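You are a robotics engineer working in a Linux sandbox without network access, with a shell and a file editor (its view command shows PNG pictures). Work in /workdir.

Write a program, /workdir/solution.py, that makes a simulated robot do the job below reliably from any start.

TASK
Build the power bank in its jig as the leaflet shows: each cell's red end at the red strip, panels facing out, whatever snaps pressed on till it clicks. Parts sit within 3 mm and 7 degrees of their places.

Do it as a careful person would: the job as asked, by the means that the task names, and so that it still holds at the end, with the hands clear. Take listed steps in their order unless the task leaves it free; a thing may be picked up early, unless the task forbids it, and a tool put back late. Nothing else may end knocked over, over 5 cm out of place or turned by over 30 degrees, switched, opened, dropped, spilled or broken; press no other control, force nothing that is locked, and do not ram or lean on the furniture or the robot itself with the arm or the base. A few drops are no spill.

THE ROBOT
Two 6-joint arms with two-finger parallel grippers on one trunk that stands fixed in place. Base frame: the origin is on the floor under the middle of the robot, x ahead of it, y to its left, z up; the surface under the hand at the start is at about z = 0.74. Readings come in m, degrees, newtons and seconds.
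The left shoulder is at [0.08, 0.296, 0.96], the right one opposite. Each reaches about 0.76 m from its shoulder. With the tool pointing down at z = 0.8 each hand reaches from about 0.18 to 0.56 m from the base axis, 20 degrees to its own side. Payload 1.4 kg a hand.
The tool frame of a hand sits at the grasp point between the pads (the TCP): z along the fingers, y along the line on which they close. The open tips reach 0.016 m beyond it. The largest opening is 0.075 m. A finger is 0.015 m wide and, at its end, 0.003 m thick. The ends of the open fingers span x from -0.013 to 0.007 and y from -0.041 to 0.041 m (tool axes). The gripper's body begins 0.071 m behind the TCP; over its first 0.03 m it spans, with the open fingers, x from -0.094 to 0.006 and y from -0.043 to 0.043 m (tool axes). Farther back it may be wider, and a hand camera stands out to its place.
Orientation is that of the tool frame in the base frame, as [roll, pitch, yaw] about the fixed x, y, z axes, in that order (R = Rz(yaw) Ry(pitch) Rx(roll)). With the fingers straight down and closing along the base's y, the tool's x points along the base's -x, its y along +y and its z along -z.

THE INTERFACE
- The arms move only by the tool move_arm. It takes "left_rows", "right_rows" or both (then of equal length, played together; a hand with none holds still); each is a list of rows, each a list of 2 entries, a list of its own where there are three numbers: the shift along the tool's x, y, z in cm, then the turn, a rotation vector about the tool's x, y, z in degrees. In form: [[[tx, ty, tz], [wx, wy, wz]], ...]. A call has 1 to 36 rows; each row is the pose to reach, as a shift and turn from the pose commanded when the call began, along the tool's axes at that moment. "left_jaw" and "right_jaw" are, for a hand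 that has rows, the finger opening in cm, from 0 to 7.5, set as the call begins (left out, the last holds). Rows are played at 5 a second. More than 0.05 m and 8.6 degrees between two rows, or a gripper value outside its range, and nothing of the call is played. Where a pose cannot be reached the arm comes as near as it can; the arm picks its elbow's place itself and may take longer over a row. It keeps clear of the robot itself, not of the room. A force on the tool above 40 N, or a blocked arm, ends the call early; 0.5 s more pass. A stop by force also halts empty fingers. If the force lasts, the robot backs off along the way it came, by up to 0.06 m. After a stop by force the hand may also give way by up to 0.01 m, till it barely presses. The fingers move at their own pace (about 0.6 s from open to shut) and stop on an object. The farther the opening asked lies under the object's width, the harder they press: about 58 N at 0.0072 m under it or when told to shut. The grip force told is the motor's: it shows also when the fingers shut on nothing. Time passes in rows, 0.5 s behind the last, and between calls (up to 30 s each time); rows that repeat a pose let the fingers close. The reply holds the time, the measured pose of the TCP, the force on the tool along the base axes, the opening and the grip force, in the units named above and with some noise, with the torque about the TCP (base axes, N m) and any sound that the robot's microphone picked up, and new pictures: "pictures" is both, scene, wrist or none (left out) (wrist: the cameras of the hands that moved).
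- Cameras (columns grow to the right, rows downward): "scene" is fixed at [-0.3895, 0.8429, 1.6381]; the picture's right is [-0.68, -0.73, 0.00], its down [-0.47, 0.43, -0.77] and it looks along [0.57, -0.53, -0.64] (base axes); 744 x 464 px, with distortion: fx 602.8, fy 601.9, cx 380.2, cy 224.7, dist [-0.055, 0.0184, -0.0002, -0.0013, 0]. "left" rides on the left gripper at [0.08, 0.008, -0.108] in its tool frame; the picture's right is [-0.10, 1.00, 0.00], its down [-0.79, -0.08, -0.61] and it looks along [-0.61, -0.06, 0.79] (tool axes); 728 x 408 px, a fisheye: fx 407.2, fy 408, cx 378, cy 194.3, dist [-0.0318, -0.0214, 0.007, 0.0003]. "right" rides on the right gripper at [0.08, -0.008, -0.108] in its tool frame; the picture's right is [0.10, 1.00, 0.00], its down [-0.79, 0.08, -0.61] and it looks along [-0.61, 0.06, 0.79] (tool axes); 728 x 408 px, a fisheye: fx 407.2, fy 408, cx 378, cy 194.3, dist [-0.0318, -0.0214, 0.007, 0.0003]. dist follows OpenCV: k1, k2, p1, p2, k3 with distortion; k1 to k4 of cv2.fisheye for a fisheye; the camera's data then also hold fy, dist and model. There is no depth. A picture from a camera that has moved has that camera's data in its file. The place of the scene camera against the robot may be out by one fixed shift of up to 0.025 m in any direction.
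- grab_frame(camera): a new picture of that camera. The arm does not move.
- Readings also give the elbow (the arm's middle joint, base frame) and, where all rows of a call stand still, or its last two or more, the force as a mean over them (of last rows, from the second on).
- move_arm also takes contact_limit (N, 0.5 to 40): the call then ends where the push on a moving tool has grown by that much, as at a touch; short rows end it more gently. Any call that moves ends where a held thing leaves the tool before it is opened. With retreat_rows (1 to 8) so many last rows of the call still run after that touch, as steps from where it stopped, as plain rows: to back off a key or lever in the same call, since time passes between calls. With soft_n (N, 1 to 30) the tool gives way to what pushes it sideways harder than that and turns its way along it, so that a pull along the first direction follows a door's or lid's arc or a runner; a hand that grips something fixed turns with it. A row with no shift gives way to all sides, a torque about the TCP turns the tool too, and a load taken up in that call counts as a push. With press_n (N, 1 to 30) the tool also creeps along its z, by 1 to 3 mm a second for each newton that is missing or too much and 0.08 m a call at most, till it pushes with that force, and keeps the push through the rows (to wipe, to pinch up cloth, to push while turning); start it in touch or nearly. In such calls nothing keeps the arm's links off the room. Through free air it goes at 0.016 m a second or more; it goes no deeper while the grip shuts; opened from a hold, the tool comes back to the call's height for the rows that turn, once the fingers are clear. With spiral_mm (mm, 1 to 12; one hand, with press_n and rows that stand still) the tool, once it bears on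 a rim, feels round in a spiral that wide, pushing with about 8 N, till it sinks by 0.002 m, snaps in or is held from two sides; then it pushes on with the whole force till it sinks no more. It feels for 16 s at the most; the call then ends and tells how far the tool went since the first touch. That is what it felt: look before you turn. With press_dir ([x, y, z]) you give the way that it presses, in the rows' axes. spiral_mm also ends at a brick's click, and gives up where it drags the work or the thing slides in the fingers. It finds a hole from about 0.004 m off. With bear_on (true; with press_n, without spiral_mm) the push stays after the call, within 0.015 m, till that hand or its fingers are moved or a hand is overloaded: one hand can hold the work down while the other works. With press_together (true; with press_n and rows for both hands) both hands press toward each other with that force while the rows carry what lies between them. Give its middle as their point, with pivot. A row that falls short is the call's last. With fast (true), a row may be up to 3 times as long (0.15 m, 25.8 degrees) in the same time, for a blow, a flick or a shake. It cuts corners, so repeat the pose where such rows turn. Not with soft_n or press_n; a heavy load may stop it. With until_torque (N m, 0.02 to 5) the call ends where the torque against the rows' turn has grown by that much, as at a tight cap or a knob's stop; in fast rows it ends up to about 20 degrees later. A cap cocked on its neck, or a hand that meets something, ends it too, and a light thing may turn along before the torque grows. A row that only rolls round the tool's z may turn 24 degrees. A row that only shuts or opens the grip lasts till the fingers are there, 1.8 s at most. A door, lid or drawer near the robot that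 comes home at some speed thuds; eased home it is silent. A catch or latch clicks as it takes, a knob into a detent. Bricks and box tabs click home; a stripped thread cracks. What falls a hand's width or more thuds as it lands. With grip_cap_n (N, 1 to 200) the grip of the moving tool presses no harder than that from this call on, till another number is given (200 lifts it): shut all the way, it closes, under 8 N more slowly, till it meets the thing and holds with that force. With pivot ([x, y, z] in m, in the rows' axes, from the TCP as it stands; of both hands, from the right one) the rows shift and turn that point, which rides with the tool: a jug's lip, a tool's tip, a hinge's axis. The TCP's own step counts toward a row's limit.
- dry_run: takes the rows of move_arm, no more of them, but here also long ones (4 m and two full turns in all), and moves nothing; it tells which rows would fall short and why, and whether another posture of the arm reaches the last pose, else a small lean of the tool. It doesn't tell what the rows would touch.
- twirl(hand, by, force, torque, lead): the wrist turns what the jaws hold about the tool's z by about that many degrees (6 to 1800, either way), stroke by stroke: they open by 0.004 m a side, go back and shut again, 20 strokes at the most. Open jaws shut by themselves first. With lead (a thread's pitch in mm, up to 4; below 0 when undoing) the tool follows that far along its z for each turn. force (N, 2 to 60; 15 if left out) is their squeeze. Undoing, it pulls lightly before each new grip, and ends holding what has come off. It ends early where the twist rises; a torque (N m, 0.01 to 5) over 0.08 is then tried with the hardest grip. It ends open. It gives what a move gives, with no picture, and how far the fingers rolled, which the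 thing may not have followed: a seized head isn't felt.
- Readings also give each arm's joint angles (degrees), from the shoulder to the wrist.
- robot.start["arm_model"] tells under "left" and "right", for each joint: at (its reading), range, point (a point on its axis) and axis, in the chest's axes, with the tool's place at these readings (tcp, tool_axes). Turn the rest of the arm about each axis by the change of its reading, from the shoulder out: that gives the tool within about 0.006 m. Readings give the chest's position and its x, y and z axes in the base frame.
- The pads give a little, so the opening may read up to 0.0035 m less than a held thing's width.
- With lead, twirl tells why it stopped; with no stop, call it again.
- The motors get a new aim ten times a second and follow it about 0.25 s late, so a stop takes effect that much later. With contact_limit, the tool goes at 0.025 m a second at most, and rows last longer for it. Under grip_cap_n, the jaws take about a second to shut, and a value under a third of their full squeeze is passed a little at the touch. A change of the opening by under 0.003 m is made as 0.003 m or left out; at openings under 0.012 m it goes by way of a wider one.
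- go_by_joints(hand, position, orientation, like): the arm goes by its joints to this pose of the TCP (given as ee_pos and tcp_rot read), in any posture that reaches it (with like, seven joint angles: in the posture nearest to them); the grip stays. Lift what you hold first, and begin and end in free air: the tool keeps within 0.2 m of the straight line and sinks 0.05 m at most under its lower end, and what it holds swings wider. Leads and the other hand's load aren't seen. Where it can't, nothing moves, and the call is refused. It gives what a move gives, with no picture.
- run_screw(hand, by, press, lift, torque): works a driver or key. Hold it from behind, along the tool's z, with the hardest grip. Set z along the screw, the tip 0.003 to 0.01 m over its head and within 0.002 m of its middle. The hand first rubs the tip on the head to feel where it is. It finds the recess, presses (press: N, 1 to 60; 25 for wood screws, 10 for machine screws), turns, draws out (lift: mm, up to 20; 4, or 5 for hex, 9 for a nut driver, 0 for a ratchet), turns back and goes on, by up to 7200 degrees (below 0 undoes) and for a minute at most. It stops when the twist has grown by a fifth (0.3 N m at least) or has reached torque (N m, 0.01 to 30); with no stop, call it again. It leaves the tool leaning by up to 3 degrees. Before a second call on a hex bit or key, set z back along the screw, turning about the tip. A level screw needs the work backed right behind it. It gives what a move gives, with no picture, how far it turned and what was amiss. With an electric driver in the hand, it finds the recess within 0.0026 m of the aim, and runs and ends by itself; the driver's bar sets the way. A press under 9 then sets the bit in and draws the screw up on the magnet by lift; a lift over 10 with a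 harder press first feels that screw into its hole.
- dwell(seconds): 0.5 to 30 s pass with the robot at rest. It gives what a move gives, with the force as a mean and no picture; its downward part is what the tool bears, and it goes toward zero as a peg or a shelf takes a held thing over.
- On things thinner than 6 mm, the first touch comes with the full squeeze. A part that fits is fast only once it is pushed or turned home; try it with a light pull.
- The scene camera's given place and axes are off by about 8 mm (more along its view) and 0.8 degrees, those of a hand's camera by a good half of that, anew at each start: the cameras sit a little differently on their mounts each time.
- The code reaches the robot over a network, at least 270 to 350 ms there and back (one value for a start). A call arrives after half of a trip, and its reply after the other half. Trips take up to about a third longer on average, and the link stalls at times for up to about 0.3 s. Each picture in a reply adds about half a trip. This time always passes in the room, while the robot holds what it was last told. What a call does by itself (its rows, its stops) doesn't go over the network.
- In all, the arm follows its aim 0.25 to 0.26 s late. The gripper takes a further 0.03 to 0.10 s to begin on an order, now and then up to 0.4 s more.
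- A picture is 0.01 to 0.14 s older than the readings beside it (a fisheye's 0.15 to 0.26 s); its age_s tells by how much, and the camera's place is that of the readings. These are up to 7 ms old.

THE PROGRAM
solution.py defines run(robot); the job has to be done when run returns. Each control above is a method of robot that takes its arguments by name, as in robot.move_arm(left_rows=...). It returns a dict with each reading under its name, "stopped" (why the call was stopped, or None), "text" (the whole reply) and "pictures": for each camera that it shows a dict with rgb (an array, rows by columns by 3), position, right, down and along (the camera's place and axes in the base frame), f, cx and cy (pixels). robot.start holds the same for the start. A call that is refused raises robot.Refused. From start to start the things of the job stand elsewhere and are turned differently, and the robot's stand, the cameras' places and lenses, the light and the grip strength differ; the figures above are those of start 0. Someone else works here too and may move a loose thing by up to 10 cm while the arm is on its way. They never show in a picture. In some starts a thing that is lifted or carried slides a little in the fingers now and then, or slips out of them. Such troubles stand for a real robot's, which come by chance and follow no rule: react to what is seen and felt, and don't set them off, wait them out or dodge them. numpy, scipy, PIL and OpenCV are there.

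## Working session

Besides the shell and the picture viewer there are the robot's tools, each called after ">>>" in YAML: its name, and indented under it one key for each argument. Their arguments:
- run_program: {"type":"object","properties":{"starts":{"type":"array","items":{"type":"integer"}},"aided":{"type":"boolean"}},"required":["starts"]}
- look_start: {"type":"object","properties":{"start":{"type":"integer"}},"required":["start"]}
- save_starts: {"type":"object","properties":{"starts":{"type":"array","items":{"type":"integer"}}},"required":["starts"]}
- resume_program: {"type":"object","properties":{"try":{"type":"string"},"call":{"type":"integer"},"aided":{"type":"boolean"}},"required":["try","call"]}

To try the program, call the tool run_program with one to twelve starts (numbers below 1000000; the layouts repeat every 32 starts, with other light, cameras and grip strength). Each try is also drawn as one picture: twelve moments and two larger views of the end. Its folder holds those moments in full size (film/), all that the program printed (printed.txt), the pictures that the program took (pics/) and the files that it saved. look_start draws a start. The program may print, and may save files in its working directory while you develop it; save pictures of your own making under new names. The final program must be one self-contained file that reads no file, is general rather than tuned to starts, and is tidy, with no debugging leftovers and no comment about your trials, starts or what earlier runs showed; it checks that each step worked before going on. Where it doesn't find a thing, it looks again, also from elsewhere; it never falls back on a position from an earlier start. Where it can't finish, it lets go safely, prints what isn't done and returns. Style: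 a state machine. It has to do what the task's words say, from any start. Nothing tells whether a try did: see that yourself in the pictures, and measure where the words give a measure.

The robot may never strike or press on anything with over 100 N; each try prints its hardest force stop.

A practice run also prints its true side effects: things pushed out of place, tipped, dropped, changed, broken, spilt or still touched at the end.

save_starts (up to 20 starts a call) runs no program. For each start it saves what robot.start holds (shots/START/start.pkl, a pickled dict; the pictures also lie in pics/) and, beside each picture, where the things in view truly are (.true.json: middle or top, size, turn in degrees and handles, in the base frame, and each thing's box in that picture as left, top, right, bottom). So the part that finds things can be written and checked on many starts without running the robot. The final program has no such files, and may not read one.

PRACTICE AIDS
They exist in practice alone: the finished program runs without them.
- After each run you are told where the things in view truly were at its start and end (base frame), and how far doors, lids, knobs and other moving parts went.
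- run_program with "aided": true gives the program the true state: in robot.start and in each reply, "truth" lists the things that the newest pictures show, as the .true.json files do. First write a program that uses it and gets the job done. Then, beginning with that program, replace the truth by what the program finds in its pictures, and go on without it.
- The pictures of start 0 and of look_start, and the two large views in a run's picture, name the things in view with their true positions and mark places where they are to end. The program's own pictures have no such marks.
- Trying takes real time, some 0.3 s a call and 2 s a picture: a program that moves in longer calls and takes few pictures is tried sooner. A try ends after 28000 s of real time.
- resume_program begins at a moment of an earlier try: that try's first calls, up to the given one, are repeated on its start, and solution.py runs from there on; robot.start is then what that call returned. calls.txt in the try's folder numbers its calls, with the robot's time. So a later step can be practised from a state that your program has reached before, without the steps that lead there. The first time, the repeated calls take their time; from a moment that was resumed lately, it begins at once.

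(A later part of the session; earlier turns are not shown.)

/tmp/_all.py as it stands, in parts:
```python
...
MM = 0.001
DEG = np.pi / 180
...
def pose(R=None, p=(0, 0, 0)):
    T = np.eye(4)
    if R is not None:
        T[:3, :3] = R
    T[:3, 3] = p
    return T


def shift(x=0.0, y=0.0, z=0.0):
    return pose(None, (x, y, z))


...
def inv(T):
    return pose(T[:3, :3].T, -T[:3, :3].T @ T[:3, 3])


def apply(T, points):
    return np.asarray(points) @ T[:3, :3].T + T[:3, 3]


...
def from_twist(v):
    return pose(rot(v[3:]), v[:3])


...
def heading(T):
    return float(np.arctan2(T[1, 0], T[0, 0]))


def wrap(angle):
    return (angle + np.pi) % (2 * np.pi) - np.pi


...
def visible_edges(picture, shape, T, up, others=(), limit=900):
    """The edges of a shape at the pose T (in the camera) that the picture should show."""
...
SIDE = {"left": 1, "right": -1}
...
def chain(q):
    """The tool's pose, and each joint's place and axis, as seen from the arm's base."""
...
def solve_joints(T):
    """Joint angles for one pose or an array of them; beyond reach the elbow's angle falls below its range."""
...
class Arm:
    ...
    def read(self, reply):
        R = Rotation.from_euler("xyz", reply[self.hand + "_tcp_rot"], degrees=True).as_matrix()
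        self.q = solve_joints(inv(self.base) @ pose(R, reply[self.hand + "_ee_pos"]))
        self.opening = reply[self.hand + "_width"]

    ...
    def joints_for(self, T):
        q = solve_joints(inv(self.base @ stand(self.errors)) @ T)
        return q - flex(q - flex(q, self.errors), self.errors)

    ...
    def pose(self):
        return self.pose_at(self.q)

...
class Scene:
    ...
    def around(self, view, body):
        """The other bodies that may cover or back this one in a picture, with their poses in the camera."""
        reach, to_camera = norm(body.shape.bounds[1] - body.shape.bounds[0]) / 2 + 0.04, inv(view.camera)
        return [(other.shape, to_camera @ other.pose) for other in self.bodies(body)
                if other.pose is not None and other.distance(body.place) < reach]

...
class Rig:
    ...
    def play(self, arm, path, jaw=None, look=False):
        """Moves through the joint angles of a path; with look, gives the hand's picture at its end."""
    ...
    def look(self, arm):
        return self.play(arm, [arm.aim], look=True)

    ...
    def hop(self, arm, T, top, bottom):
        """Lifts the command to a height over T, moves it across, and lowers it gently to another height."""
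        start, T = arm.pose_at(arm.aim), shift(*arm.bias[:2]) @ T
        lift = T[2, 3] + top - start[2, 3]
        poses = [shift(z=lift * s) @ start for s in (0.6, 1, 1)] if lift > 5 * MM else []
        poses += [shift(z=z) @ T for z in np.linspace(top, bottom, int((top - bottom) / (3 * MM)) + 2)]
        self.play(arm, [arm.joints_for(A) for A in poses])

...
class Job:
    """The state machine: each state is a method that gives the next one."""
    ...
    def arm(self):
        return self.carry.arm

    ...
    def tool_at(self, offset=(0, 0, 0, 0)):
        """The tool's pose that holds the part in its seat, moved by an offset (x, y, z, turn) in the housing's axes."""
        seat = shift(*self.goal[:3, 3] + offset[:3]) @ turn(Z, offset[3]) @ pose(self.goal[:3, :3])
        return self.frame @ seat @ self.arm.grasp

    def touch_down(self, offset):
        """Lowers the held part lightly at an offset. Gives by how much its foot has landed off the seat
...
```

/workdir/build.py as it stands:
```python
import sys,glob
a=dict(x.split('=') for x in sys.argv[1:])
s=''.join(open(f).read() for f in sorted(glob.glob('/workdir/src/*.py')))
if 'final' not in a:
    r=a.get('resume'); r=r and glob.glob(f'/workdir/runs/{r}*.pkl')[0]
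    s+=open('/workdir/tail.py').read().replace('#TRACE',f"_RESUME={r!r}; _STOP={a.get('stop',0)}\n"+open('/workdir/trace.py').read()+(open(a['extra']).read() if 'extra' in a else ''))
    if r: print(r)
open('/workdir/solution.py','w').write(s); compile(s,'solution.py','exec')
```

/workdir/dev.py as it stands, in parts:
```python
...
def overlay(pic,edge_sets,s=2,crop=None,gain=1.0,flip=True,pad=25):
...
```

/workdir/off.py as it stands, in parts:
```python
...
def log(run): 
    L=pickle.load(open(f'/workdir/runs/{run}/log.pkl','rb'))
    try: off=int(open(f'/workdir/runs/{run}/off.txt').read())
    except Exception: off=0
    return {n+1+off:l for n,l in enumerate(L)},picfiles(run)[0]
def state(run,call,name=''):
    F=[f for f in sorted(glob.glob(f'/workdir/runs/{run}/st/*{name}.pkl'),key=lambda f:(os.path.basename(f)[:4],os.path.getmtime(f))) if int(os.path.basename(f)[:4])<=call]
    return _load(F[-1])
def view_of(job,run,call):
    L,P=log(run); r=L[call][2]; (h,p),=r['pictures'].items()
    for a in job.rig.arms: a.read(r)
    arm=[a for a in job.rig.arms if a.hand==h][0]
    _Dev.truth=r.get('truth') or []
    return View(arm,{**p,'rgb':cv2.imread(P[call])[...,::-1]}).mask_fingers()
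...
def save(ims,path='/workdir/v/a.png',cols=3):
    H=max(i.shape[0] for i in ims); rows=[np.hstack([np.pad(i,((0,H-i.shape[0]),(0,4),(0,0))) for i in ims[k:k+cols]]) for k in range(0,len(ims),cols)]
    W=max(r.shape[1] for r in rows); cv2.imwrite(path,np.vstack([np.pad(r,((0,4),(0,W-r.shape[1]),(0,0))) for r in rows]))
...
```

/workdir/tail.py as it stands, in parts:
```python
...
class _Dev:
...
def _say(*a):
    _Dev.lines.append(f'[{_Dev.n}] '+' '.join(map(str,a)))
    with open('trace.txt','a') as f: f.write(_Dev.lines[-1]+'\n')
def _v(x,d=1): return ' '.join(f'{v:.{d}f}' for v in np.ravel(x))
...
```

```bash
cd /workdir && for r in 3 16 15; do grep "inspect \| hop \|SPIRAL" runs/022_start$r/trace.txt | awk '/inspect/{printf "\n%s: ", $3} / hop /{printf "%s,%s,%s>", $6,$7,$8} /SPIRAL/{printf "%s,%s,%s  ", $6,$7,$8}' | head -7 | cut -c1-200; done
```

```text
red_strip: 2.2,-0.4,7.3>2.6,-0.0,0.6  -1.2,1.3,2.2>-1.4,1.4,-1.5  -0.6,2.9,11.6>1.5,1.6,6.1  -2.2,0.6,3.2>-1.1,0.1,-0.2  
circuit_board: 1.6,-0.5,3.9>0.1,-0.7,3.2  -1.2,3.5,2.9>-0.3,5.1,2.9  -1.8,2.8,-1.6>-1.4,3.0,-2.6  -1.7,0.9,-1.7>-2.2,2.0,-2.3  
display: 1.3,-1.2,0.3>1.5,-0.3,-0.3  -2.3,2.0,-0.2>-0.6,3.8,-0.7  -0.1,1.2,0.2>-0.4,2.1,-0.7  -0.4,1.3,0.2>1.1,2.4,-0.7  1.3,2.3,-0.9  
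lamp_panel: 2.3,-2.7,11.8>-1.1,-2.3,2.8  -2.2,2.8,10.7>-6.9,7.4,6.7  -0.2,1.5,10.6>0.8,-1.5,1.8  0.8,-0.0,10.6>-0.2,0.6,-0.6  
inspect: 
lamp_panel: 

red_strip: 3.6,0.3,6.1>5.4,1.1,1.1  -1.5,0.9,2.0>1.8,1.0,-0.3  -0.9,3.5,10.8>-0.9,4.6,6.5  0.0,1.0,1.4>-0.4,3.8,-0.3  
circuit_board: 0.2,-1.2,4.1>1.6,0.2,1.0  -2.4,2.1,-1.1>-4.2,1.3,-1.1  -0.6,2.3,-1.3>-1.0,2.3,-1.6  -1.0,1.0,-1.4>0.3,2.0,-1.7  
display: 
display: 2.4,0.2,1.6>3.4,3.0,1.3  -1.0,5.7,1.9>-2.3,9.0,0.3  -3.2,17.0,-0.1>-5.8,16.4,-0.5  -0.3,0.9,-1.3>-0.4,1.7,-1.5  -1.5,2.1,-1.1  
inspect: 

red_strip: -0.2,-3.4,10.1>-0.8,-1.2,3.5  -1.5,0.6,1.4>-2.0,0.2,-1.1  -1.7,1.9,0.5>-1.8,1.9,-1.5  0.3,0.0,1.5>-0.7,0.9,-1.1  
circuit_board: 3.3,-6.0,4.1>4.1,-5.8,4.2  -2.0,2.1,2.5>-1.4,2.5,1.1  -0.3,2.9,1.9>-1.3,3.2,1.3  0.3,2.1,2.6>-1.0,1.9,-3.8  
display: 
display: 
display: 
display: 
```

```bash
cd /workdir && cat > fric.py <<'EOF'
from off import *
def track(run):
    """per call: hand, commanded joint path, measured q, force"""
    L,P=log(run); cmd={}; out=[]; base={h:shift(0.06,0.3*SIDE[h],0.96) for h in SIDE}; last={}
    for c in sorted(L):
        name,k,r=L[c]
        meas={h:solve_joints(inv(base[h])@pose(Rotation.from_euler('xyz',r[h+'_tcp_rot'],degrees=True).as_matrix(),r[h+'_ee_pos'])) for h in SIDE}
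        if name=='go_by_joints':
            h=k['hand']; cmd[h]=inv(base[h])@pose(Rotation.from_euler('xyz',k['orientation'],degrees=True).as_matrix(),k['position'])
        elif name=='move_arm':
            h='left' if 'left_rows' in k else 'right'
            if h in cmd:
                Ts=[cmd[h]]+[cmd[h]@from_twist(np.r_[np.array(a)/100,np.array(b)*DEG]) for a,b in k[h+'_rows']]
                cmd[h]=Ts[-1]
                if r['stopped'] or any('out of reach' in x for x in r) or 'press_n' in k: del cmd[h]
                else: out.append(dict(c=c,h=h,path=solve_joints(np.array(Ts)),q=meas[h],q0=last[h],F=np.array(r[h+'_contact_force']),k=k,r=r))
        last=meas
    return out
if __name__=='__main__':
    T=track(sys.argv[1]); a,b=map(int,sys.argv[2:4])
    for t in T:
        if a<=t['c']<=b:
            p=t['path']; print(t['c'],t['h'][0],len(p)-1,'dcmd',V((p[-1]-p[0])/DEG,2),'| lastrow',V((p[-1]-p[-2])/DEG,2),'| err',V((p[-1]-t['q'])/DEG,2),'| F',V(t['F'],0))
EOF
python3 fric.py 021_start3 14 34
```

```text
14 r 8 dcmd -22.79 -20.20 23.55 2.10 6.24 31.98 | lastrow -3.83 -1.82 1.71 0.85 0.75 3.04 | err -0.06 -0.19 0.41 0.06 0.29 0.25 | F 2 -2 1
15 l 22 dcmd -55.91 37.72 -27.01 -13.30 0.74 66.12 | lastrow 0.00 0.00 0.00 0.00 0.00 0.00 | err -0.02 0.24 -0.14 -0.22 0.01 0.31 | F -2 1 -0
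16 l 6 dcmd -0.08 3.45 4.01 -7.42 -0.00 0.38 | lastrow 0.00 0.00 0.00 0.00 0.00 0.00 | err -0.14 0.65 -0.08 -0.15 -0.04 0.26 | F -0 0 1
17 l 3 dcmd -0.00 1.10 0.88 -1.97 0.00 -0.00 | lastrow -0.00 0.38 0.28 -0.65 0.00 -0.00 | err -0.06 0.66 -0.22 -0.01 -0.04 0.33 | F -0 -0 0
18 l 1 dcmd -0.04 0.25 0.34 -0.59 0.00 -0.04 | lastrow -0.04 0.25 0.34 -0.59 0.00 -0.04 | err -0.15 0.60 -0.07 -0.09 -0.04 0.24 | F 0 -0 0
19 l 5 dcmd -0.08 1.42 0.98 -2.38 0.00 -0.08 | lastrow -0.02 0.29 0.18 -0.47 0.00 -0.02 | err -0.19 0.56 -0.05 -0.05 -0.04 0.20 | F -3 0 1
20 l 1 dcmd 0.00 0.00 0.00 0.00 0.00 0.00 | lastrow 0.00 0.00 0.00 0.00 0.00 0.00 | err -0.06 0.34 -0.04 -0.05 0.03 0.13 | F -1 0 1
21 l 10 dcmd 0.07 -4.50 -3.22 7.41 -0.03 -0.12 | lastrow 0.00 0.00 0.00 0.00 0.00 0.00 | err -0.14 -0.42 -0.51 0.68 -0.03 -0.14 | F -1 0 -2
22 l 16 dcmd -35.59 16.46 -27.80 11.19 0.70 -35.59 | lastrow 0.00 0.00 0.00 0.00 0.00 0.00 | err 0.14 -0.01 0.89 -0.76 -0.02 -0.22 | F 1 -0 1
23 l 3 dcmd -0.12 0.62 0.69 -1.46 -0.22 -0.15 | lastrow -0.04 0.21 0.22 -0.48 -0.07 -0.05 | err 0.00 -0.10 1.02 -0.96 -0.24 -0.38 | F 0 -0 0
24 l 1 dcmd 0.06 -0.08 0.80 -0.72 -0.00 0.06 | lastrow 0.06 -0.08 0.80 -0.72 -0.00 0.06 | err 0.05 -0.23 0.91 -0.86 -0.24 -0.34 | F 1 -2 1
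25 l 1 dcmd 0.00 0.00 0.00 0.00 0.00 0.00 | lastrow 0.00 0.00 0.00 0.00 0.00 0.00 | err 0.05 -0.16 0.81 -0.82 -0.24 -0.34 | F 0 -0 0
26 l 9 dcmd -0.28 0.05 4.00 -3.97 0.05 -0.26 | lastrow -0.00 0.22 0.20 -0.41 0.00 -0.00 | err -0.07 0.91 0.92 -2.13 -0.24 -0.35 | F 3 -2 6
27 l 12 dcmd 0.33 1.61 -3.16 1.53 -0.00 0.32 | lastrow -0.00 0.21 0.21 -0.42 0.00 -0.00 | err 0.02 0.75 1.08 -1.65 -0.19 -0.05 | F -1 -0 3
28 l 12 dcmd 0.02 -0.14 0.29 -0.14 -0.00 0.02 | lastrow -0.00 0.21 0.21 -0.42 0.00 -0.00 | err 0.06 0.76 0.91 -1.62 -0.19 -0.02 | F 1 -1 2
29 l 12 dcmd 0.05 0.09 -0.17 0.09 -0.00 0.08 | lastrow -0.00 0.21 0.21 -0.42 0.00 -0.00 | err 0.07 0.82 0.72 -1.49 -0.19 0.03 | F -1 -1 2
30 l 12 dcmd 0.05 0.06 -0.12 0.06 -0.00 0.11 | lastrow -0.00 0.21 0.21 -0.42 0.00 -0.00 | err 0.04 0.22 0.95 -1.41 -0.19 0.04 | F -0 2 2
31 l 1 dcmd -0.04 -0.22 -0.95 1.41 0.19 -0.04 | lastrow -0.04 -0.22 -0.95 1.41 0.19 -0.04 | err 0.05 0.17 -0.09 -0.01 0.07 0.05 | F 4 -4 -0
32 l 1 dcmd 0.00 0.00 0.00 0.00 0.00 0.00 | lastrow 0.00 0.00 0.00 0.00 0.00 0.00 | err -0.03 0.09 -0.33 0.10 0.01 0.07 | F 2 -1 -0
33 l 5 dcmd 0.06 -1.43 -2.10 3.66 -0.01 -0.03 | lastrow 0.01 -0.25 -0.49 0.77 -0.00 -0.01 | err 0.03 -0.28 -0.90 1.03 -0.00 -0.07 | F 2 -1 0
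34 l 5 dcmd 0.01 -0.81 -3.36 4.32 0.00 0.12 | lastrow 0.00 0.00 0.00 0.00 0.00 0.00 | err -0.01 -0.27 0.32 0.22 -0.01 0.10 | F -1 -0 0
```

```bash
cd /workdir && cat > fric2.py <<'EOF'
from fric import *
import re
def contact_calls(run):
    s=set()
    for l in open(f'runs/{run}/trace.txt'):
        w=l.split()
        if w[1] in('hop','press','grip'): n=int(w[0][1:-1]); s|={n-2,n-1,n,n+1,n+2} if w[1]=='press' else {n,n+1,n+2} 
    return s
for run in sys.argv[1:]:
  T=track(run); C=contact_calls(run)
  for h in SIDE:
    D=[t for t in T if t['h']==h]; use=np.array([t['c'] not in C and np.abs(t['path'][-1]-t['q']).max()<2.5*DEG for t in D])
    E=np.array([t['path'][-1]-t['q'] for t in D])/DEG
    Hs=np.arange(0.02,1.3,0.02); P=np.zeros((len(D),len(Hs),6))
    for i,t in enumerate(D):
        e=np.tile((t['path'][0]-t['q0'])/DEG,(len(Hs),1))
        for d in np.diff(t['path'],axis=0)/DEG: e=np.clip(e+d,-Hs[:,None],Hs[:,None])
        P[i]=e
    res=(E[:,None]-P)[use]; sd=res.std(0); k=sd.argmin(0)
    print(run,h,use.sum(),'raw',V(E[use].std(0),2),'h',V(Hs[k],2),'mean',V(res.mean(0)[k,range(6)],2),'resid',V(sd.min(0),2))
    R=res[:,k,range(6)]-res.mean(0)[k,range(6)]; Q=[t['q'] for t,u in zip(D,use) if u]
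    f=lambda R:V(np.array([(chain(q+r*DEG)[0]-chain(q)[0])[:3,3]*1e3 for q,r in zip(Q,R)]).std(0),2)
    print('    mm raw',f(E[use]),'model',f(R))
EOF
python3 fric2.py 021_start3 021_start10 021_start17 021_start21
```

```text
021_start3 left 67 raw 0.13 0.29 0.40 0.36 0.21 0.22 h 0.12 0.36 0.36 0.36 0.22 0.26 mean -0.02 0.01 -0.13 0.03 0.01 -0.02 resid 0.09 0.21 0.30 0.27 0.10 0.12
    mm raw 1.19 1.00 1.67 model 0.84 0.65 1.27
021_start3 right 231 raw 0.11 0.39 0.62 0.40 0.21 0.18 h 0.12 0.48 0.34 0.30 0.30 0.24 mean 0.00 -0.05 -0.25 0.10 0.01 0.01 resid 0.07 0.26 0.55 0.34 0.09 0.10
    mm raw 1.20 0.97 2.11 model 1.04 0.85 1.63
021_start10 left 108 raw 0.16 0.36 0.51 0.42 0.31 0.24 h 0.10 0.42 0.34 0.28 0.36 0.24 mean 0.07 -0.01 -0.18 0.12 0.04 0.06 resid 0.14 0.25 0.45 0.35 0.15 0.16
    mm raw 1.23 1.14 2.44 model 1.30 1.05 1.88
021_start10 right 146 raw 0.14 0.42 0.60 0.41 0.22 0.20 h 0.14 0.48 0.34 0.30 0.26 0.20 mean -0.02 -0.08 -0.03 -0.01 0.02 -0.04 resid 0.10 0.25 0.53 0.35 0.10 0.13
    mm raw 1.30 1.07 2.56 model 1.06 0.85 1.50
021_start17 left 104 raw 0.14 0.42 0.59 0.43 0.20 0.21 h 0.14 0.48 0.46 0.38 0.24 0.26 mean -0.01 -0.09 -0.20 0.06 0.03 -0.01 resid 0.09 0.25 0.46 0.32 0.10 0.10
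    mm raw 0.94 1.15 2.34 model 1.17 0.83 1.74
021_start17 right 153 raw 0.14 0.39 0.62 0.45 0.25 0.16 h 0.12 0.44 0.26 0.24 0.34 0.16 mean -0.02 0.03 -0.20 0.01 0.01 -0.04 resid 0.10 0.28 0.58 0.41 0.09 0.12
    mm raw 1.16 1.06 2.34 model 0.87 0.77 1.70
021_start21 left 332 raw 0.16 0.41 0.51 0.42 0.26 0.18 h 0.16 0.50 0.30 0.34 0.34 0.18 mean -0.00 -0.11 0.13 -0.12 0.02 0.02 resid 0.10 0.27 0.47 0.36 0.12 0.12
    mm raw 1.30 1.33 3.05 model 1.35 0.91 2.65
021_start21 right 111 raw 0.25 0.47 0.48 0.54 0.33 0.20 h 0.22 0.40 0.26 0.42 0.36 0.20 mean -0.10 0.10 -0.00 0.03 0.06 -0.01 resid 0.18 0.41 0.45 0.44 0.24 0.13
    mm raw 1.61 2.90 4.36 model 1.63 2.03 3.72
```

```bash
cd /workdir && grep "^\[30[6-9]\]\|^\[31\|^\[32[0-2]\]" runs/021_start3/trace.txt | cut -c1-170; cat > t.py <<'EOF'
from off import *
run='021_start3'; ims=[]
L,P=log(run); print([c for c in P if 305<c<330][:12])
for c in [c for c in sorted(P) if 312<c<322][:6]:
    j=state(run,c-1); v=view_of(j,run,c); S=j.scene; arm=v.arm
    if not arm.holding: continue
    j.part.pose=arm.held
    T=inv(v.camera)@S.housing.pose
    ims.append(overlay(v,[visible_edges(v,S.housing.shape,T,v.up,S.around(v,S.housing)).pixels,visible_edges(v,j.part.shape,inv(v.camera)@arm.held,v.up,[]).pixels],1,False,1.3))
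save(ims[:4],cols=2)
EOF
python3 t.py
```

```text
[306]     fit tray 0.40 n448 d -1.2 0.6 -0.2 0.5 0.4 -0.1
[306]   reexamine 0.65 0.66 d 3.2 -1.8 -0.8 -0.3 -0.5 -0.1 
[306] inspect bar right c0.0 final r0 p0 at 0 0 13 open 26.0 true 510 -357 758 y-96 t0 (est 509.2 -358.2 758.1) 1s
[309]   settle 0.7 0.4 0.3 bias -0.5 0.7 -1.9
[311]   settle 0.6 0.1 0.2 bias -0.8 0.8 -2.6
[312]   grip 0.0 -> 10.9 F 52.5
[313]     fit part 0.57 n88 d -0.3 0.0 -0.8 -0.0 0.4 -0.0
[313]    gauge d 0.0 0.0 0.0 0.0 -0.0 0.0 true 509 -357 799 y-96 t0 (est 507.7 -358.7 797.5)
[315]     fit part 0.49 n88 d 0.1 0.0 0.9 0.0 -0.7 0.0
[315]     fit part 0.49 n88 d 0.5 0.0 1.4 0.0 -0.9 0.0
[315]    gauge d 0.0 0.0 0.0 -0.0 -0.0 0.0 
[315]     fit housing 0.30 n502 d -1.7 -0.4 -1.5 0.5 0.3 -0.0
[315]   measure False -0.7 2.1 22.0 0.3 0.3 -0.5 true 409 7 794 y90 t1 (est 408.5 8.0 792.2)
[316]     fit part 0.25 n89 d 0.2 0.1 -0.3 0.1 0.4 0.2
[316]     fit part 0.25 n90 d 0.7 0.1 -1.3 0.0 1.4 0.2
[316]    gauge d 0.0 0.0 0.0 -0.0 0.0 -0.0 
[316]     fit housing 0.26 n871 d -1.5 0.0 -0.4 0.3 0.4 0.3
[316]   measure False 1.9 -77.2 29.4 -0.3 -0.4 0.0 true 330 4 801 y90 t1 (est 329.2 5.6 799.6)
[317]     fit part 0.28 n89 d 0.3 0.1 -0.6 0.0 0.6 0.2
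[317]     fit part 0.28 n88 d 1.2 0.0 -1.7 0.0 2.1 0.1
[317]    gauge d 0.1 0.0 -0.3 0.0 0.3 0.1 
[317]     fit housing 0.31 n900 d 0.2 0.7 0.9 -0.0 -0.1 0.1
[317]   measure True 41.2 -77.3 29.4 -0.4 -0.2 -0.1 true 330 -34 802 y90 t1 (est 329.7 -33.9 800.5)
[321]   settle -0.1 1.1 1.0 bias 1.2 0.4 -0.3
[322]     fit part 0.47 n87 d 0.2 -0.0 1.1 0.0 -0.8 0.1
[322]     fit part 0.49 n88 d 0.7 0.0 1.7 0.0 -1.0 0.1
[322]    gauge d 0.0 -0.0 0.7 0.0 -0.6 -0.0 
[322]     fit housing 0.29 n500 d -0.2 0.5 -1.1 0.6 0.3 -0.2
[322]   measure False 0.3 1.1 10.3 -0.0 -0.3 -0.1 true 408 7 782 y90 t0 (est 408.2 6.8 781.2)
[306, 313, 315, 316, 317, 322]Traceback (most recent call last):
  File "/workdir/t.py", line 9, in <module>
    ims.append(overlay(v,[visible_edges(v,S.housing.shape,T,v.up,S.around(v,S.housing)).pixels,visible_edges(v,j.part.shape,inv(v.camera)@arm.held,v.up,[]).pixels],1,False,1.3))
               ~~~~~~~^^^^^^^^^^^^^^^^^^^^^^^^^^^^^^^^^^^^^^^^^^^^^^^^^^^^^^^^^^^^^^^^^^^^^^^^^^^^^^^^^^^^^^^^^^^^^^^^^^^^^^^^^^^^^^^^^^^^^^^^^^^^^^^^^^^^^^^^^^^^^^^^^^^^^^^^^^
  File "/workdir/dev.py", line 32, in overlay
    if crop is not None: im=im[int(crop[2]*s):int(crop[3]*s),int(crop[0]*s):int(crop[1]*s)]
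                                   ~~~~^^^
TypeError: 'bool' object is not subscriptable
```

View /workdir/v/a.png

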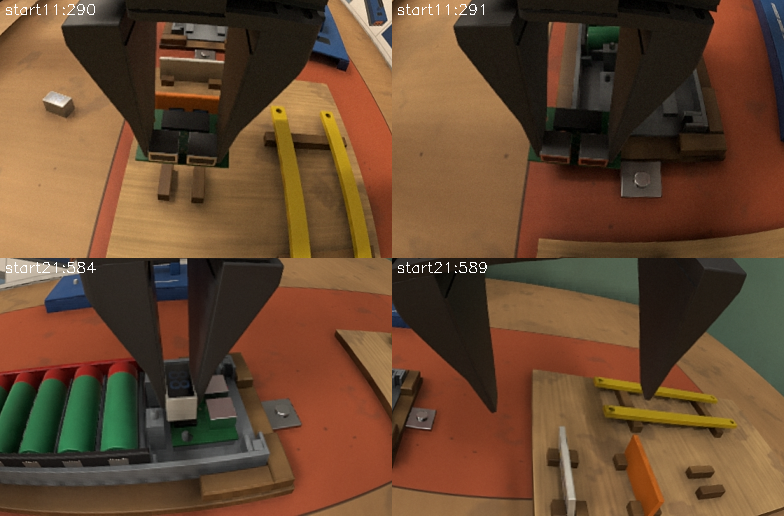

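```bash
cd /workdir && sed -i 's/,1,False,1.3/,1,None,1.5/' t.py && python3 t.py; sed -n '/^def visible_edges/,$p' src/b_vision.py
```

```text
[306, 313, 315, 316, 317, 322]
def visible_edges(picture, shape, T, up, others=(), limit=900):
    """The edges of a shape at the pose T (in the camera) that the picture should show."""
    points, tangents = shape.edges(inv(T)[:3, 3])
    seen = apply(T, points)
    chosen = picture.shows(picture.project(seen)) & (np.abs((unit(seen) * (tangents @ T[:3, :3].T)).sum(1)) < 0.95)
    points, tangents, seen = points[chosen], tangents[chosen], seen[chosen]
    bodies = [(shape, T)] + list(others)
    clear = render(bodies, unit(seen), up)[0] > np.linalg.norm(seen, axis=1) - 0.4 * MM
    edges = Edges(picture, T, points[clear], tangents[clear])
    sides = [render(bodies, picture.rays(edges.pixels + s * edges.across), up) for s in (-1.6, -0.3, 0.3, 1.6)]
    edges.contrast = (sides[2][1] - sides[1][1]) @ OPPONENT.T
    wide = (sides[3][1] - sides[0][1]) @ OPPONENT.T
    strength = np.linalg.norm(edges.contrast, axis=1)
    lone = np.linalg.norm(wide - edges.contrast, axis=1) < 0.6 * strength
    own = (sides[1][2] == 0) | (sides[2][2] == 0)
    good = np.flatnonzero((strength > 14) & lone & own)
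    return edges.keep(good[np.linspace(0, len(good) - 1, min(limit, len(good))).astype(int)])


def align(jacobian, offsets, merits, information, pull, start, widths):
    """The small motion that best lays the edges on the steps found, held by a Gaussian prior."""
    motion = start
    for width in widths:
        miss = offsets - (jacobian @ motion)[:, None]
        likeness = merits * np.exp(-0.5 * (miss / width) ** 2)
        share = likeness / (likeness.sum(1, keepdims=True) + 0.08)
        noise = max(1.0, 1.5 * width) ** 2
        hessian = information + (jacobian.T * (share.sum(1) / noise)) @ jacobian
        motion = np.linalg.solve(hessian, information @ pull + jacobian.T @ (share * offsets).sum(1) / noise)
    miss = offsets - (jacobian @ motion)[:, None]
    match = (merits * np.exp(-0.5 * (miss / 0.9) ** 2)).max(1)
    return motion, hessian, match


class Fit:
    """A fitted pose in the camera, its covariance in its own frame, and how well the picture bears it out."""

    def __init__(self, T, cov, score=0.0, count=0, cost=0.0):
        self.T, self.cov, self.score, self.count, self.cost = T, cov, score, count, cost

    @property
    def merit(self):
        return self.score * self.count / (self.count + 12) - 0.004 * self.cost


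def fit_edges(picture, edges_at, prior, cov, rivals=3):
    """Finds the pose near the prior at which the edges given by edges_at(pose) match the picture."""
    information = np.linalg.inv(cov)
    edges = edges_at(prior)
    if len(edges.points) < 8:
        return Fit(prior, cov)
    blur = np.sqrt(np.einsum("ni,ij,nj->n", edges.jacobian, cov, edges.jacobian))
    reach = int(np.clip(3 * np.percentile(blur, 80) + 3, 5, 45))
    offsets, merits = edges.search(picture, reach)
    few = np.linspace(0, len(offsets) - 1, min(len(offsets), 200)).astype(int)
    width = max(1.5, reach / 10)
    grid = np.arange(-reach - 1, reach + 2)
    table = (merits[few, :, None] * np.exp(-0.5 * ((offsets[few, :, None] - grid) / width) ** 2)).max(1)
    draws = np.random.default_rng(0).normal(size=(3000, 6)) * np.linspace(0, 1.5, 3000)[:, None] ** 0.3
    motions = draws @ np.linalg.cholesky(cov).T
    moved = motions @ edges.jacobian[few].T
    votes = table[np.arange(len(few)), np.round(moved + reach + 1).astype(int).clip(0, len(grid) - 1)].mean(1)
    votes -= 0.002 * (draws * draws).sum(1)
    trials = []
    for _ in range(8):
        top = votes.argmax()
        motion, _, match = align(edges.jacobian[few], offsets[few], merits[few], information, np.zeros(6),
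                                 motions[top], (1.5 * width, width, width, 1.3, 1.0))
        trials.append((match.mean() - 0.002 * motion @ information @ motion, motion))
        votes[np.abs(moved - moved[top]).mean(1) < 1.2 * width] = -np.inf
    fits, tried = [], []
    trials.sort(key=lambda trial: -trial[0])
    for vote, motion in trials:
        fresh = all(np.abs(edges.jacobian @ (motion - other)).mean() > 1.2 for other in tried)
        if fresh and len(tried) < rivals and vote > trials[0][0] - 0.12:
            tried.append(motion)
            fits.append(refine_edges(picture, edges_at, prior, cov, prior @ from_twist(motion)))
    return max(fits, key=lambda f: f.merit)


def refine_edges(picture, edges_at, prior, cov, T):
    information = np.linalg.inv(cov)
    fit = Fit(prior, cov)
    for reach, widths in ((6, (2.5, 1.8, 1.3, 1.0)), (4, (1.3, 1.0, 0.8, 0.8)), (4, (1.0, 0.8, 0.8))):
        edges = edges_at(T)
        if len(edges.points) < 8:
            return Fit(prior, cov)
        offsets, merits = edges.search(picture, reach)
        motion, hessian, match = align(edges.jacobian, offsets, merits, information, to_twist(inv(T) @ prior),
                                       np.zeros(6), widths)
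        T = T @ from_twist(motion)
        away = to_twist(inv(prior) @ T)
        weight = np.minimum(np.linalg.norm(edges.contrast, axis=1), 70)
        fit = Fit(T, np.linalg.inv(hessian), match @ weight / weight.sum(), len(match), away @ information @ away)
        if reach == 4 and np.abs(edges.jacobian @ motion).mean() < 0.25:
            break
    return fit


def fit_shape(picture, shape, prior, cov, up, others=(), rivals=3):
    """Fits a shape to a picture; the other bodies, given as they lie about the prior, move along with it."""
    def edges_at(T):
        return visible_edges(picture, shape, T, up, [(other, T @ inv(prior) @ at) for other, at in others])

    return fit_edges(picture, edges_at, prior, cov, rivals)


def support(picture, shape, T, up, others):
    """How well a picture bears out a shape at just that pose."""
    edges = visible_edges(picture, shape, T, up, others)
    if not len(edges.points):
        return 0.0
    offsets, merits = edges.search(picture, 4)
    return (merits * np.exp(-0.5 * (offsets / 1.2) ** 2)).max(1).sum() / (len(offsets) + 20)


def along_ray(T, mm):
    """Covariance of a pose T in the camera that is in doubt only in its distance."""
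    ray = np.r_[unit(T[:3, 3]) @ T[:3, :3], np.zeros(3)]
    return np.outer(ray, ray) * (mm * MM) ** 2
```

View /workdir/v/a.png

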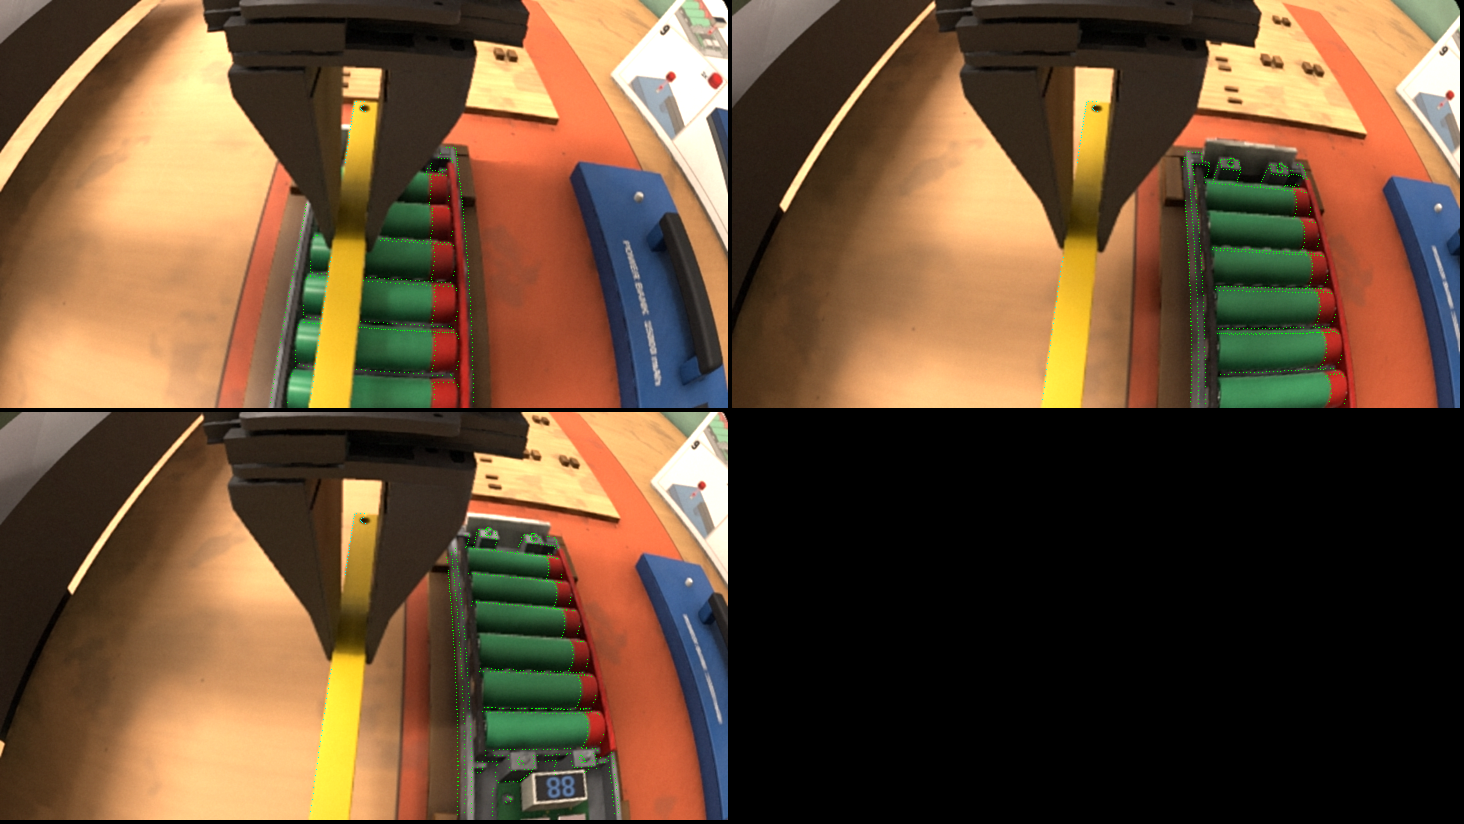

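```bash
cd /workdir && ls runs/021_start3/st | grep insert | head -20 | tr '\n' ' '; ls runs/021_start16/st | grep insert | head -2; cat > ex/lib.py <<'EOF'
def _land(j):
    arm,kind=j.arm,j.kind; held=inv(j.frame)@arm.held
    pts=kind.shape.bounds[0]*Z+np.vstack([0*Z,kind.ends])@j.goal[:3,:3]; m=apply(held,pts)-apply(j.goal,pts)
    return np.r_[m[0]*1e3,wrap(heading(held)-heading(j.goal))/DEG,m[1:,2]*1e3]
def _F(j): return _v(np.array(_Dev.last[j.arm.hand+'_contact_force'])@j.frame[:3,:3],0)
def _go(j,offs):
    j.rig.play(j.arm,[j.arm.joints_for(j.tool_at(np.array(o)*[MM,MM,MM,DEG])) for o in offs])
def _tr(j,*names):
    j.rig.look(j.arm)
    return ' '.join(f"{t['name'][:9]} {_v(np.array(t['centre'])*1e3,0)} y{t['yaw']:.0f} t{t['tilt']};" for t in _Dev.truth if any(n in t['name'] for n in names))
EOF
cat > ex/rub1.py <<'EOF'
exec(open('/workdir/ex/lib.py').read())
def insert(j):
    g=j.kind.guides; p=g.probe*1e3; z=g.ledge*1e3-12
    j.touch_down(np.r_[g.probe,0,0]); j.arm.bias[:]=0
    _say(_tr(j,'bar','panel'))
    for x in [2,4,6,8,4,0,-4,-6,-8,-10,-4,0,4,6,8,0]:
        _go(j,[(p[0]+x,p[1],z,0)]*2); _say('x',x,'->',_v(_land(j)),'F',_F(j))
    _say(_tr(j,'bar','panel'))
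    for y in [2,4,6,0,-4,-6,-8,-10,-4,0,4,6]:
        _go(j,[(p[0],p[1]+y,z,0)]*2); _say('y',y,'->',_v(_land(j)),'F',_F(j))
    _say(_tr(j,'bar','panel'))
Job.insert=insert
EOF
python3 build.py extra=ex/rub1.py resume=021_start3/st/0322_insert
```

```text
0025_insert.pkl 0045_insert.pkl 0065_insert.pkl 0080_insert.pkl 0100_insert.pkl 0118_insert.pkl 0140_insert.pkl 0171_insert.pkl 0224_insert.pkl 0236_insert.pkl 0260_insert.pkl 0277_insert.pkl 0296_insert.pkl 0322_insert.pkl 0337_insert.pkl 0352_insert.pkl 0366_insert.pkl 0396_insert.pkl 0410_insert.pkl 0424_insert.pkl 0029_insert.pkl
0039_insert.pkl
/workdir/runs/021_start3/st/0322_insert.pkl
```

>>> resume_program:
  try: "021_start3"
  call: 322
  aided: true

```text
start 3: the program ran to its end; ended at 822 s after 32 calls; force stops 0; side effects: pb cell2 is still touched; pb cell5 is still touched; pb bar0 is still touched; picture: runs/023_start3/film.png
truly, at the start (base frame, m): black contact strip middle [0.483, 0.3, 0.757], turned -90.0 degrees; red contact strip middle [0.529, 0.3, 0.757], turned -90.0 degrees; white lamp panel middle [0.448, -0.23, 0.76], turned -96.0 degrees; orange port panel middle [0.443, -0.28, 0.76], turned -96.0 degrees; green circuit board middle [0.436, -0.344, 0.761], turned -96.0 degrees; green cell middle [0.35, 0.509, 0.749], turned -149.0 degrees; green cell middle [0.306, 0.373, 0.749], turned 71.0 degrees; green cell middle [0.409, 0.324, 0.758], turned -90.0 degrees; green cell middle [0.364, 0.251, 0.756], turned -100.0 degrees; green cell middle [0.409, 0.228, 0.758], turned -90.0 degrees; green cell middle [0.433, 0.177, 0.76], turned 136.0 degrees; charge display middle [0.301, -0.354, 0.747], turned 71.0 degrees; yellow cell bar middle [0.51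, -0.357, 0.758], turned -96.0 degrees; yellow cell bar middle [0.558, -0.362, 0.758], turned -96.0 degrees; power bank lid middle [0.591, -0.005, 0.762], turned -90.0 degrees; red lamp button middle [0.53, -0.159, 0.745], turned -11.0 degrees
truly, at the end (base frame, m): black contact strip middle [0.388, 0.008, 0.758], turned 90.0 degrees; red contact strip middle [0.458, 0.009, 0.758], turned -90.0 degrees; white lamp panel middle [0.423, 0.094, 0.761], turned -90.0 degrees; orange port panel middle [0.423, -0.113, 0.762], turned -90.0 degrees; green circuit board middle [0.422, -0.089, 0.758], turned -90.0 degrees; green cell middle [0.423, 0.064, 0.758], turned -90.0 degrees; green cell middle [0.423, -0.047, 0.758], turned -90.0 degrees; green cell middle [0.423, -0.002, 0.758], turned -90.0 degrees; green cell middle [0.423, -0.024, 0.758], turned 90.0 degrees; green cell middle [0.423, 0.042, 0.758], turned -90.0 degrees; green cell middle [0.423, 0.02, 0.758], turned -90.0 degrees; charge display middle [0.422, -0.08, 0.764], turned 91.0 degrees; yellow cell bar middle [0.416, 0.007, 0.772], turned 90.0 degrees; yellow cell bar middle [0.558, -0.362, 0.758], turned -96.0 degrees; power bank lid middle [0.591, -0.005, 0.762], turned -90.0 degrees; red lamp button middle [0.53, -0.159, 0.745], turned -11.0 degrees
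```

```bash
cd /workdir; cut -c1-200 runs/023_start3/trace.txt
```

```text
[323]   hop 0.0 3.8 -> -2.2 6.0 1.9 -0.2 ends 1.9 2.0 F [0.5, 0.7, 2.0]
[324] white lam 423 94 761 y-90 t0; orange po 423 -113 762 y-90 t6; yellow ce 413 9 774 y90 t0; yellow ce 558 -362 758 y-96 t0;
[325] x 2 -> -2.2 6.1 2.1 -0.2 2.9 1.3 F -6 5 4
[326] x 4 -> -1.6 6.2 1.3 -0.1 2.1 0.5 F -3 1 3
[327] x 6 -> -0.6 6.1 1.3 0.0 2.2 0.4 F -3 1 4
[328] x 8 -> 0.3 6.2 1.4 0.1 2.5 0.3 F -3 1 3
[329] x 4 -> 0.1 6.0 1.5 0.0 2.2 0.7 F 3 -3 2
[330] x 0 -> -1.1 5.5 1.8 0.1 2.0 1.6 F 2 -2 3
[331] x -4 -> -3.3 5.8 1.7 0.0 2.0 1.5 F -1 1 2
[332] x -6 -> -4.2 6.2 -0.2 -0.2 -0.3 -0.2 F 3 -1 2
[333] x -8 -> -4.4 6.2 -0.1 -0.3 -0.4 0.2 F 3 -2 2
[334] x -10 -> -4.8 5.9 -0.3 -0.4 -1.0 0.4 F 9 -6 3
[335] x -4 -> -4.2 6.3 0.0 -0.3 -0.1 0.2 F -3 3 3
[336] x 0 -> -3.1 7.1 -0.1 -0.2 0.1 -0.4 F -2 3 3
[337] x 4 -> -0.5 7.6 -0.5 -0.2 0.2 -1.2 F -3 3 3
[338] x 6 -> 0.6 7.8 -0.9 -0.2 -0.1 -1.7 F -3 2 4
[339] x 8 -> 0.8 7.9 -0.8 -0.2 0.1 -1.8 F -3 1 3
[340] x 0 -> -0.9 6.9 -0.9 -0.1 -0.6 -1.1 F 2 -3 3
[341] white lam 423 94 761 y-90 t0; orange po 423 -113 762 y-90 t6; yellow ce 415 7 772 y90 t0; yellow ce 558 -362 758 y-96 t0;
[342] y 2 -> -0.5 7.4 -0.9 -0.2 -0.9 -0.8 F 3 -3 3
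[343] y 4 -> 0.1 8.0 -0.8 -0.3 -1.3 -0.4 F 2 -3 2
[344] y 6 -> 0.3 8.4 -0.8 -0.3 -1.6 -0.1 F 1 -3 2
[345] y 0 -> -0.7 7.3 -0.8 -0.1 -0.8 -0.7 F -3 2 3
[346] y -4 -> -1.8 6.3 -0.6 0.0 -0.0 -1.1 F -4 6 2
[347] y -6 -> -1.8 6.0 -0.6 0.0 0.2 -1.4 F -1 2 2
[348] y -8 -> -1.7 5.6 -0.5 0.0 0.6 -1.5 F -2 2 3
[349] y -10 -> -1.7 5.3 -0.5 0.1 0.6 -1.6 F -1 1 3
[350] y -4 -> -1.3 5.7 -0.7 0.0 -0.0 -1.3 F 3 -2 1
[351] y 0 -> -0.2 7.0 -0.7 -0.1 -0.7 -0.7 F 3 -2 1
[352] y 4 -> 0.3 7.7 -0.9 -0.2 -1.5 -0.4 F 2 -2 2
[353] y 6 -> 0.3 8.8 -0.9 -0.2 -1.8 -0.0 F 1 -3 1
[354] white lam 423 94 761 y-90 t0; orange po 423 -113 762 y-90 t6; yellow ce 416 7 772 y90 t1; yellow ce 558 -362 758 y-96 t0;
```

```bash
cd /workdir && cat > ex/rub2.py <<'EOF'
exec(open('/workdir/ex/lib.py').read())
def raster(j,c,u,A,Vv,z,n=33,yaw=0.0,per=6):
    u=np.array(u,float); v=np.array([-u[1],u[0]]); i=np.arange(n)
    s=A*np.sin(2*np.pi*(i+1)/per)/np.sin(np.pi/3 if per==6 else np.pi/2); t=np.linspace(-Vv,Vv,n); w=yaw*np.sin(2*np.pi*(i+1)/(per*1.6))
    P=[(*(c+a*u+b*v),z,y) for a,b,y in zip(s,t,w)]
    _go(j,P+[(*(c+Vv*0.5*v),z,0)]*2)
def insert(j):
    g=j.kind.guides; z=g.ledge*1e3-12-1.9
    k=0
    for c in ((0,0),(1.5,-1.5),(-1.5,-1.5),(1.5,1.5)):
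      for u,A,yaw in (((1,0),9,0),((0,1),9,0),((1,0),9,1.0)):
        c=np.array(c,float); v=np.array([-u[1],u[0]]); j.arm.bias[:]=0
        s=c-3*v
        j.rig.hop(j.arm,j.tool_at(np.r_[s*MM,0,0]),g.entry+7*MM,z*MM); l=_land(j)
        b=(s-l[:2])*0.7
        raster(j,c+b,u,A,4.5,z,yaw=yaw)
        _say('c',_v(c),'u',u,A,yaw,'land',_v(l),'->',_v(_land(j)),'F',_F(j),_tr(j,'bar','lamp').split(';')[:2])
Job.insert=insert
EOF
python3 build.py extra=ex/rub2.py resume=021_start3/st/0322_insert
```

```text
/workdir/runs/021_start3/st/0322_insert.pkl
```

>>> resume_program:
  try: "021_start3"
  call: 322
  aided: true

```text
start 3: the program ran to its end; ended at 927 s after 36 calls; force stops 0; side effects: pb cell5 is still touched; pb bar0 is still touched; picture: runs/024_start3/film.png
truly, at the start (base frame, m): black contact strip middle [0.483, 0.3, 0.757], turned -90.0 degrees; red contact strip middle [0.529, 0.3, 0.757], turned -90.0 degrees; white lamp panel middle [0.448, -0.23, 0.76], turned -96.0 degrees; orange port panel middle [0.443, -0.28, 0.76], turned -96.0 degrees; green circuit board middle [0.436, -0.344, 0.761], turned -96.0 degrees; green cell middle [0.35, 0.509, 0.749], turned -149.0 degrees; green cell middle [0.306, 0.373, 0.749], turned 71.0 degrees; green cell middle [0.409, 0.324, 0.758], turned -90.0 degrees; green cell middle [0.364, 0.251, 0.756], turned -100.0 degrees; green cell middle [0.409, 0.228, 0.758], turned -90.0 degrees; green cell middle [0.433, 0.177, 0.76], turned 136.0 degrees; charge display middle [0.301, -0.354, 0.747], turned 71.0 degrees; yellow cell bar middle [0.51, -0.357, 0.758], turned -96.0 degrees; yellow cell bar middle [0.558, -0.362, 0.758], turned -96.0 degrees; power bank lid middle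 [0.591, -0.005, 0.762], turned -90.0 degrees; red lamp button middle [0.53, -0.159, 0.745], turned -11.0 degrees
truly, at the end (base frame, m): black contact strip middle [0.389, 0.007, 0.758], turned 90.0 degrees; red contact strip middle [0.458, 0.007, 0.758], turned -90.0 degrees; white lamp panel middle [0.423, 0.093, 0.761], turned -90.0 degrees; orange port panel middle [0.423, -0.114, 0.761], turned -90.0 degrees; green circuit board middle [0.422, -0.09, 0.758], turned -90.0 degrees; green cell middle [0.423, 0.063, 0.758], turned -90.0 degrees; green cell middle [0.423, -0.048, 0.758], turned -90.0 degrees; green cell middle [0.423, -0.004, 0.758], turned -90.0 degrees; green cell middle [0.423, -0.026, 0.758], turned 90.0 degrees; green cell middle [0.423, 0.04, 0.758], turned -90.0 degrees; green cell middle [0.423, 0.018, 0.758], turned -90.0 degrees; charge display middle [0.422, -0.081, 0.764], turned 90.0 degrees; yellow cell bar middle [0.407, 0.007, 0.773], turned 90.0 degrees; yellow cell bar middle [0.558, -0.362, 0.758], turned -96.0 degrees; power bank lid middle [0.591, -0.005, 0.762], turned -90.0 degrees; power bank shell middle [0.423, -0.011, 0.759], turned -90.0 degrees
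```

```bash
cd /workdir; cut -c1-220 runs/024_start3/trace.txt
```

```text
[325] c 0.0 0.0 u (1, 0) 9 0 land 1.1 -2.8 1.5 -0.1 1.2 1.8 -> -1.2 0.2 -0.8 -0.0 -0.6 -0.9 F 4 -4 2 ['white lam 423 94 761 y-90 t0', ' yellow ce 407 9 772 y90 t1']
[328] c 0.0 0.0 u (0, 1) 9 0 land 3.1 -2.0 1.2 -0.0 0.9 1.5 -> -3.6 7.9 -0.2 0.1 -0.1 -0.3 F -2 3 4 ['white lam 421 94 761 y-89 t0', ' yellow ce 416 10 773 y90 t2']
[331] c 0.0 0.0 u (1, 0) 9 1.0 land 1.0 1.4 1.5 0.0 1.1 1.9 -> -0.8 -0.3 -0.6 0.0 -0.7 -0.6 F -0 1 3 ['white lam 423 94 761 y-90 t0', ' yellow ce 407 8 772 y90 t0']
[334] c 1.5 -1.5 u (1, 0) 9 0 land 1.1 -2.8 0.8 0.0 1.2 0.4 -> -0.2 -0.5 -0.7 0.1 -0.1 -1.2 F 2 -2 4 ['white lam 422 94 761 y-90 t0', ' yellow ce 406 8 772 y90 t1']
[337] c 1.5 -1.5 u (0, 1) 9 0 land 3.9 -3.8 1.2 -0.0 1.1 1.4 -> -1.7 7.5 -0.2 0.2 -0.0 -0.5 F -3 3 4 ['white lam 421 93 761 y-90 t0', ' yellow ce 416 8 773 y90 t1']
[340] c 1.5 -1.5 u (1, 0) 9 1.0 land 5.5 -1.6 -0.3 -0.1 -1.5 1.0 -> 4.8 -2.2 -0.1 0.2 -1.9 1.8 F 1 -0 4 ['white lam 421 95 761 y-90 t0', ' yellow ce 406 1 773 y90 t1']
[343] c -1.5 -1.5 u (1, 0) 9 0 land -0.0 -0.7 1.1 0.0 0.8 1.4 -> -1.7 -1.1 -0.4 0.0 -0.7 -0.1 F 0 1 3 ['white lam 422 94 761 y-90 t0', ' yellow ce 406 8 773 y90 t1']
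[346] c -1.5 -1.5 u (0, 1) 9 0 land 2.5 -0.4 1.0 -0.1 0.8 1.1 -> -3.8 5.3 -0.3 -0.0 -0.6 0.0 F -2 2 4 ['white lam 422 94 761 y-90 t0', ' yellow ce 414 9 773 y90 t2']
[349] c -1.5 -1.5 u (1, 0) 9 1.0 land 0.0 0.0 0.6 0.0 0.2 1.0 -> -1.4 -1.4 -0.7 0.1 -0.8 -0.5 F -2 2 3 ['white lam 422 94 761 y-90 t0', ' yellow ce 406 8 773 y90 t1']
[352] c 1.5 1.5 u (1, 0) 9 0 land -0.2 -0.8 0.2 0.1 0.3 0.1 -> 0.2 0.6 -0.7 0.1 -0.1 -1.4 F -1 -1 2 ['white lam 423 94 761 y-90 t0', ' yellow ce 407 8 773 y90 t1']
[355] c 1.5 1.5 u (0, 1) 9 0 land 0.4 0.6 -1.0 0.1 0.2 -2.2 -> 0.4 0.5 -0.6 -0.0 -0.3 -0.8 F -2 1 3 ['white lam 423 93 761 y-90 t0', ' yellow ce 407 7 773 y90 t1']
[358] c 1.5 1.5 u (1, 0) 9 1.0 land 0.0 0.2 -0.2 0.1 0.7 -1.2 -> 1.1 0.6 -0.7 0.1 -0.2 -1.2 F 0 -1 3 ['white lam 423 93 761 y-90 t0', ' yellow ce 407 7 773 y90 t1']
```

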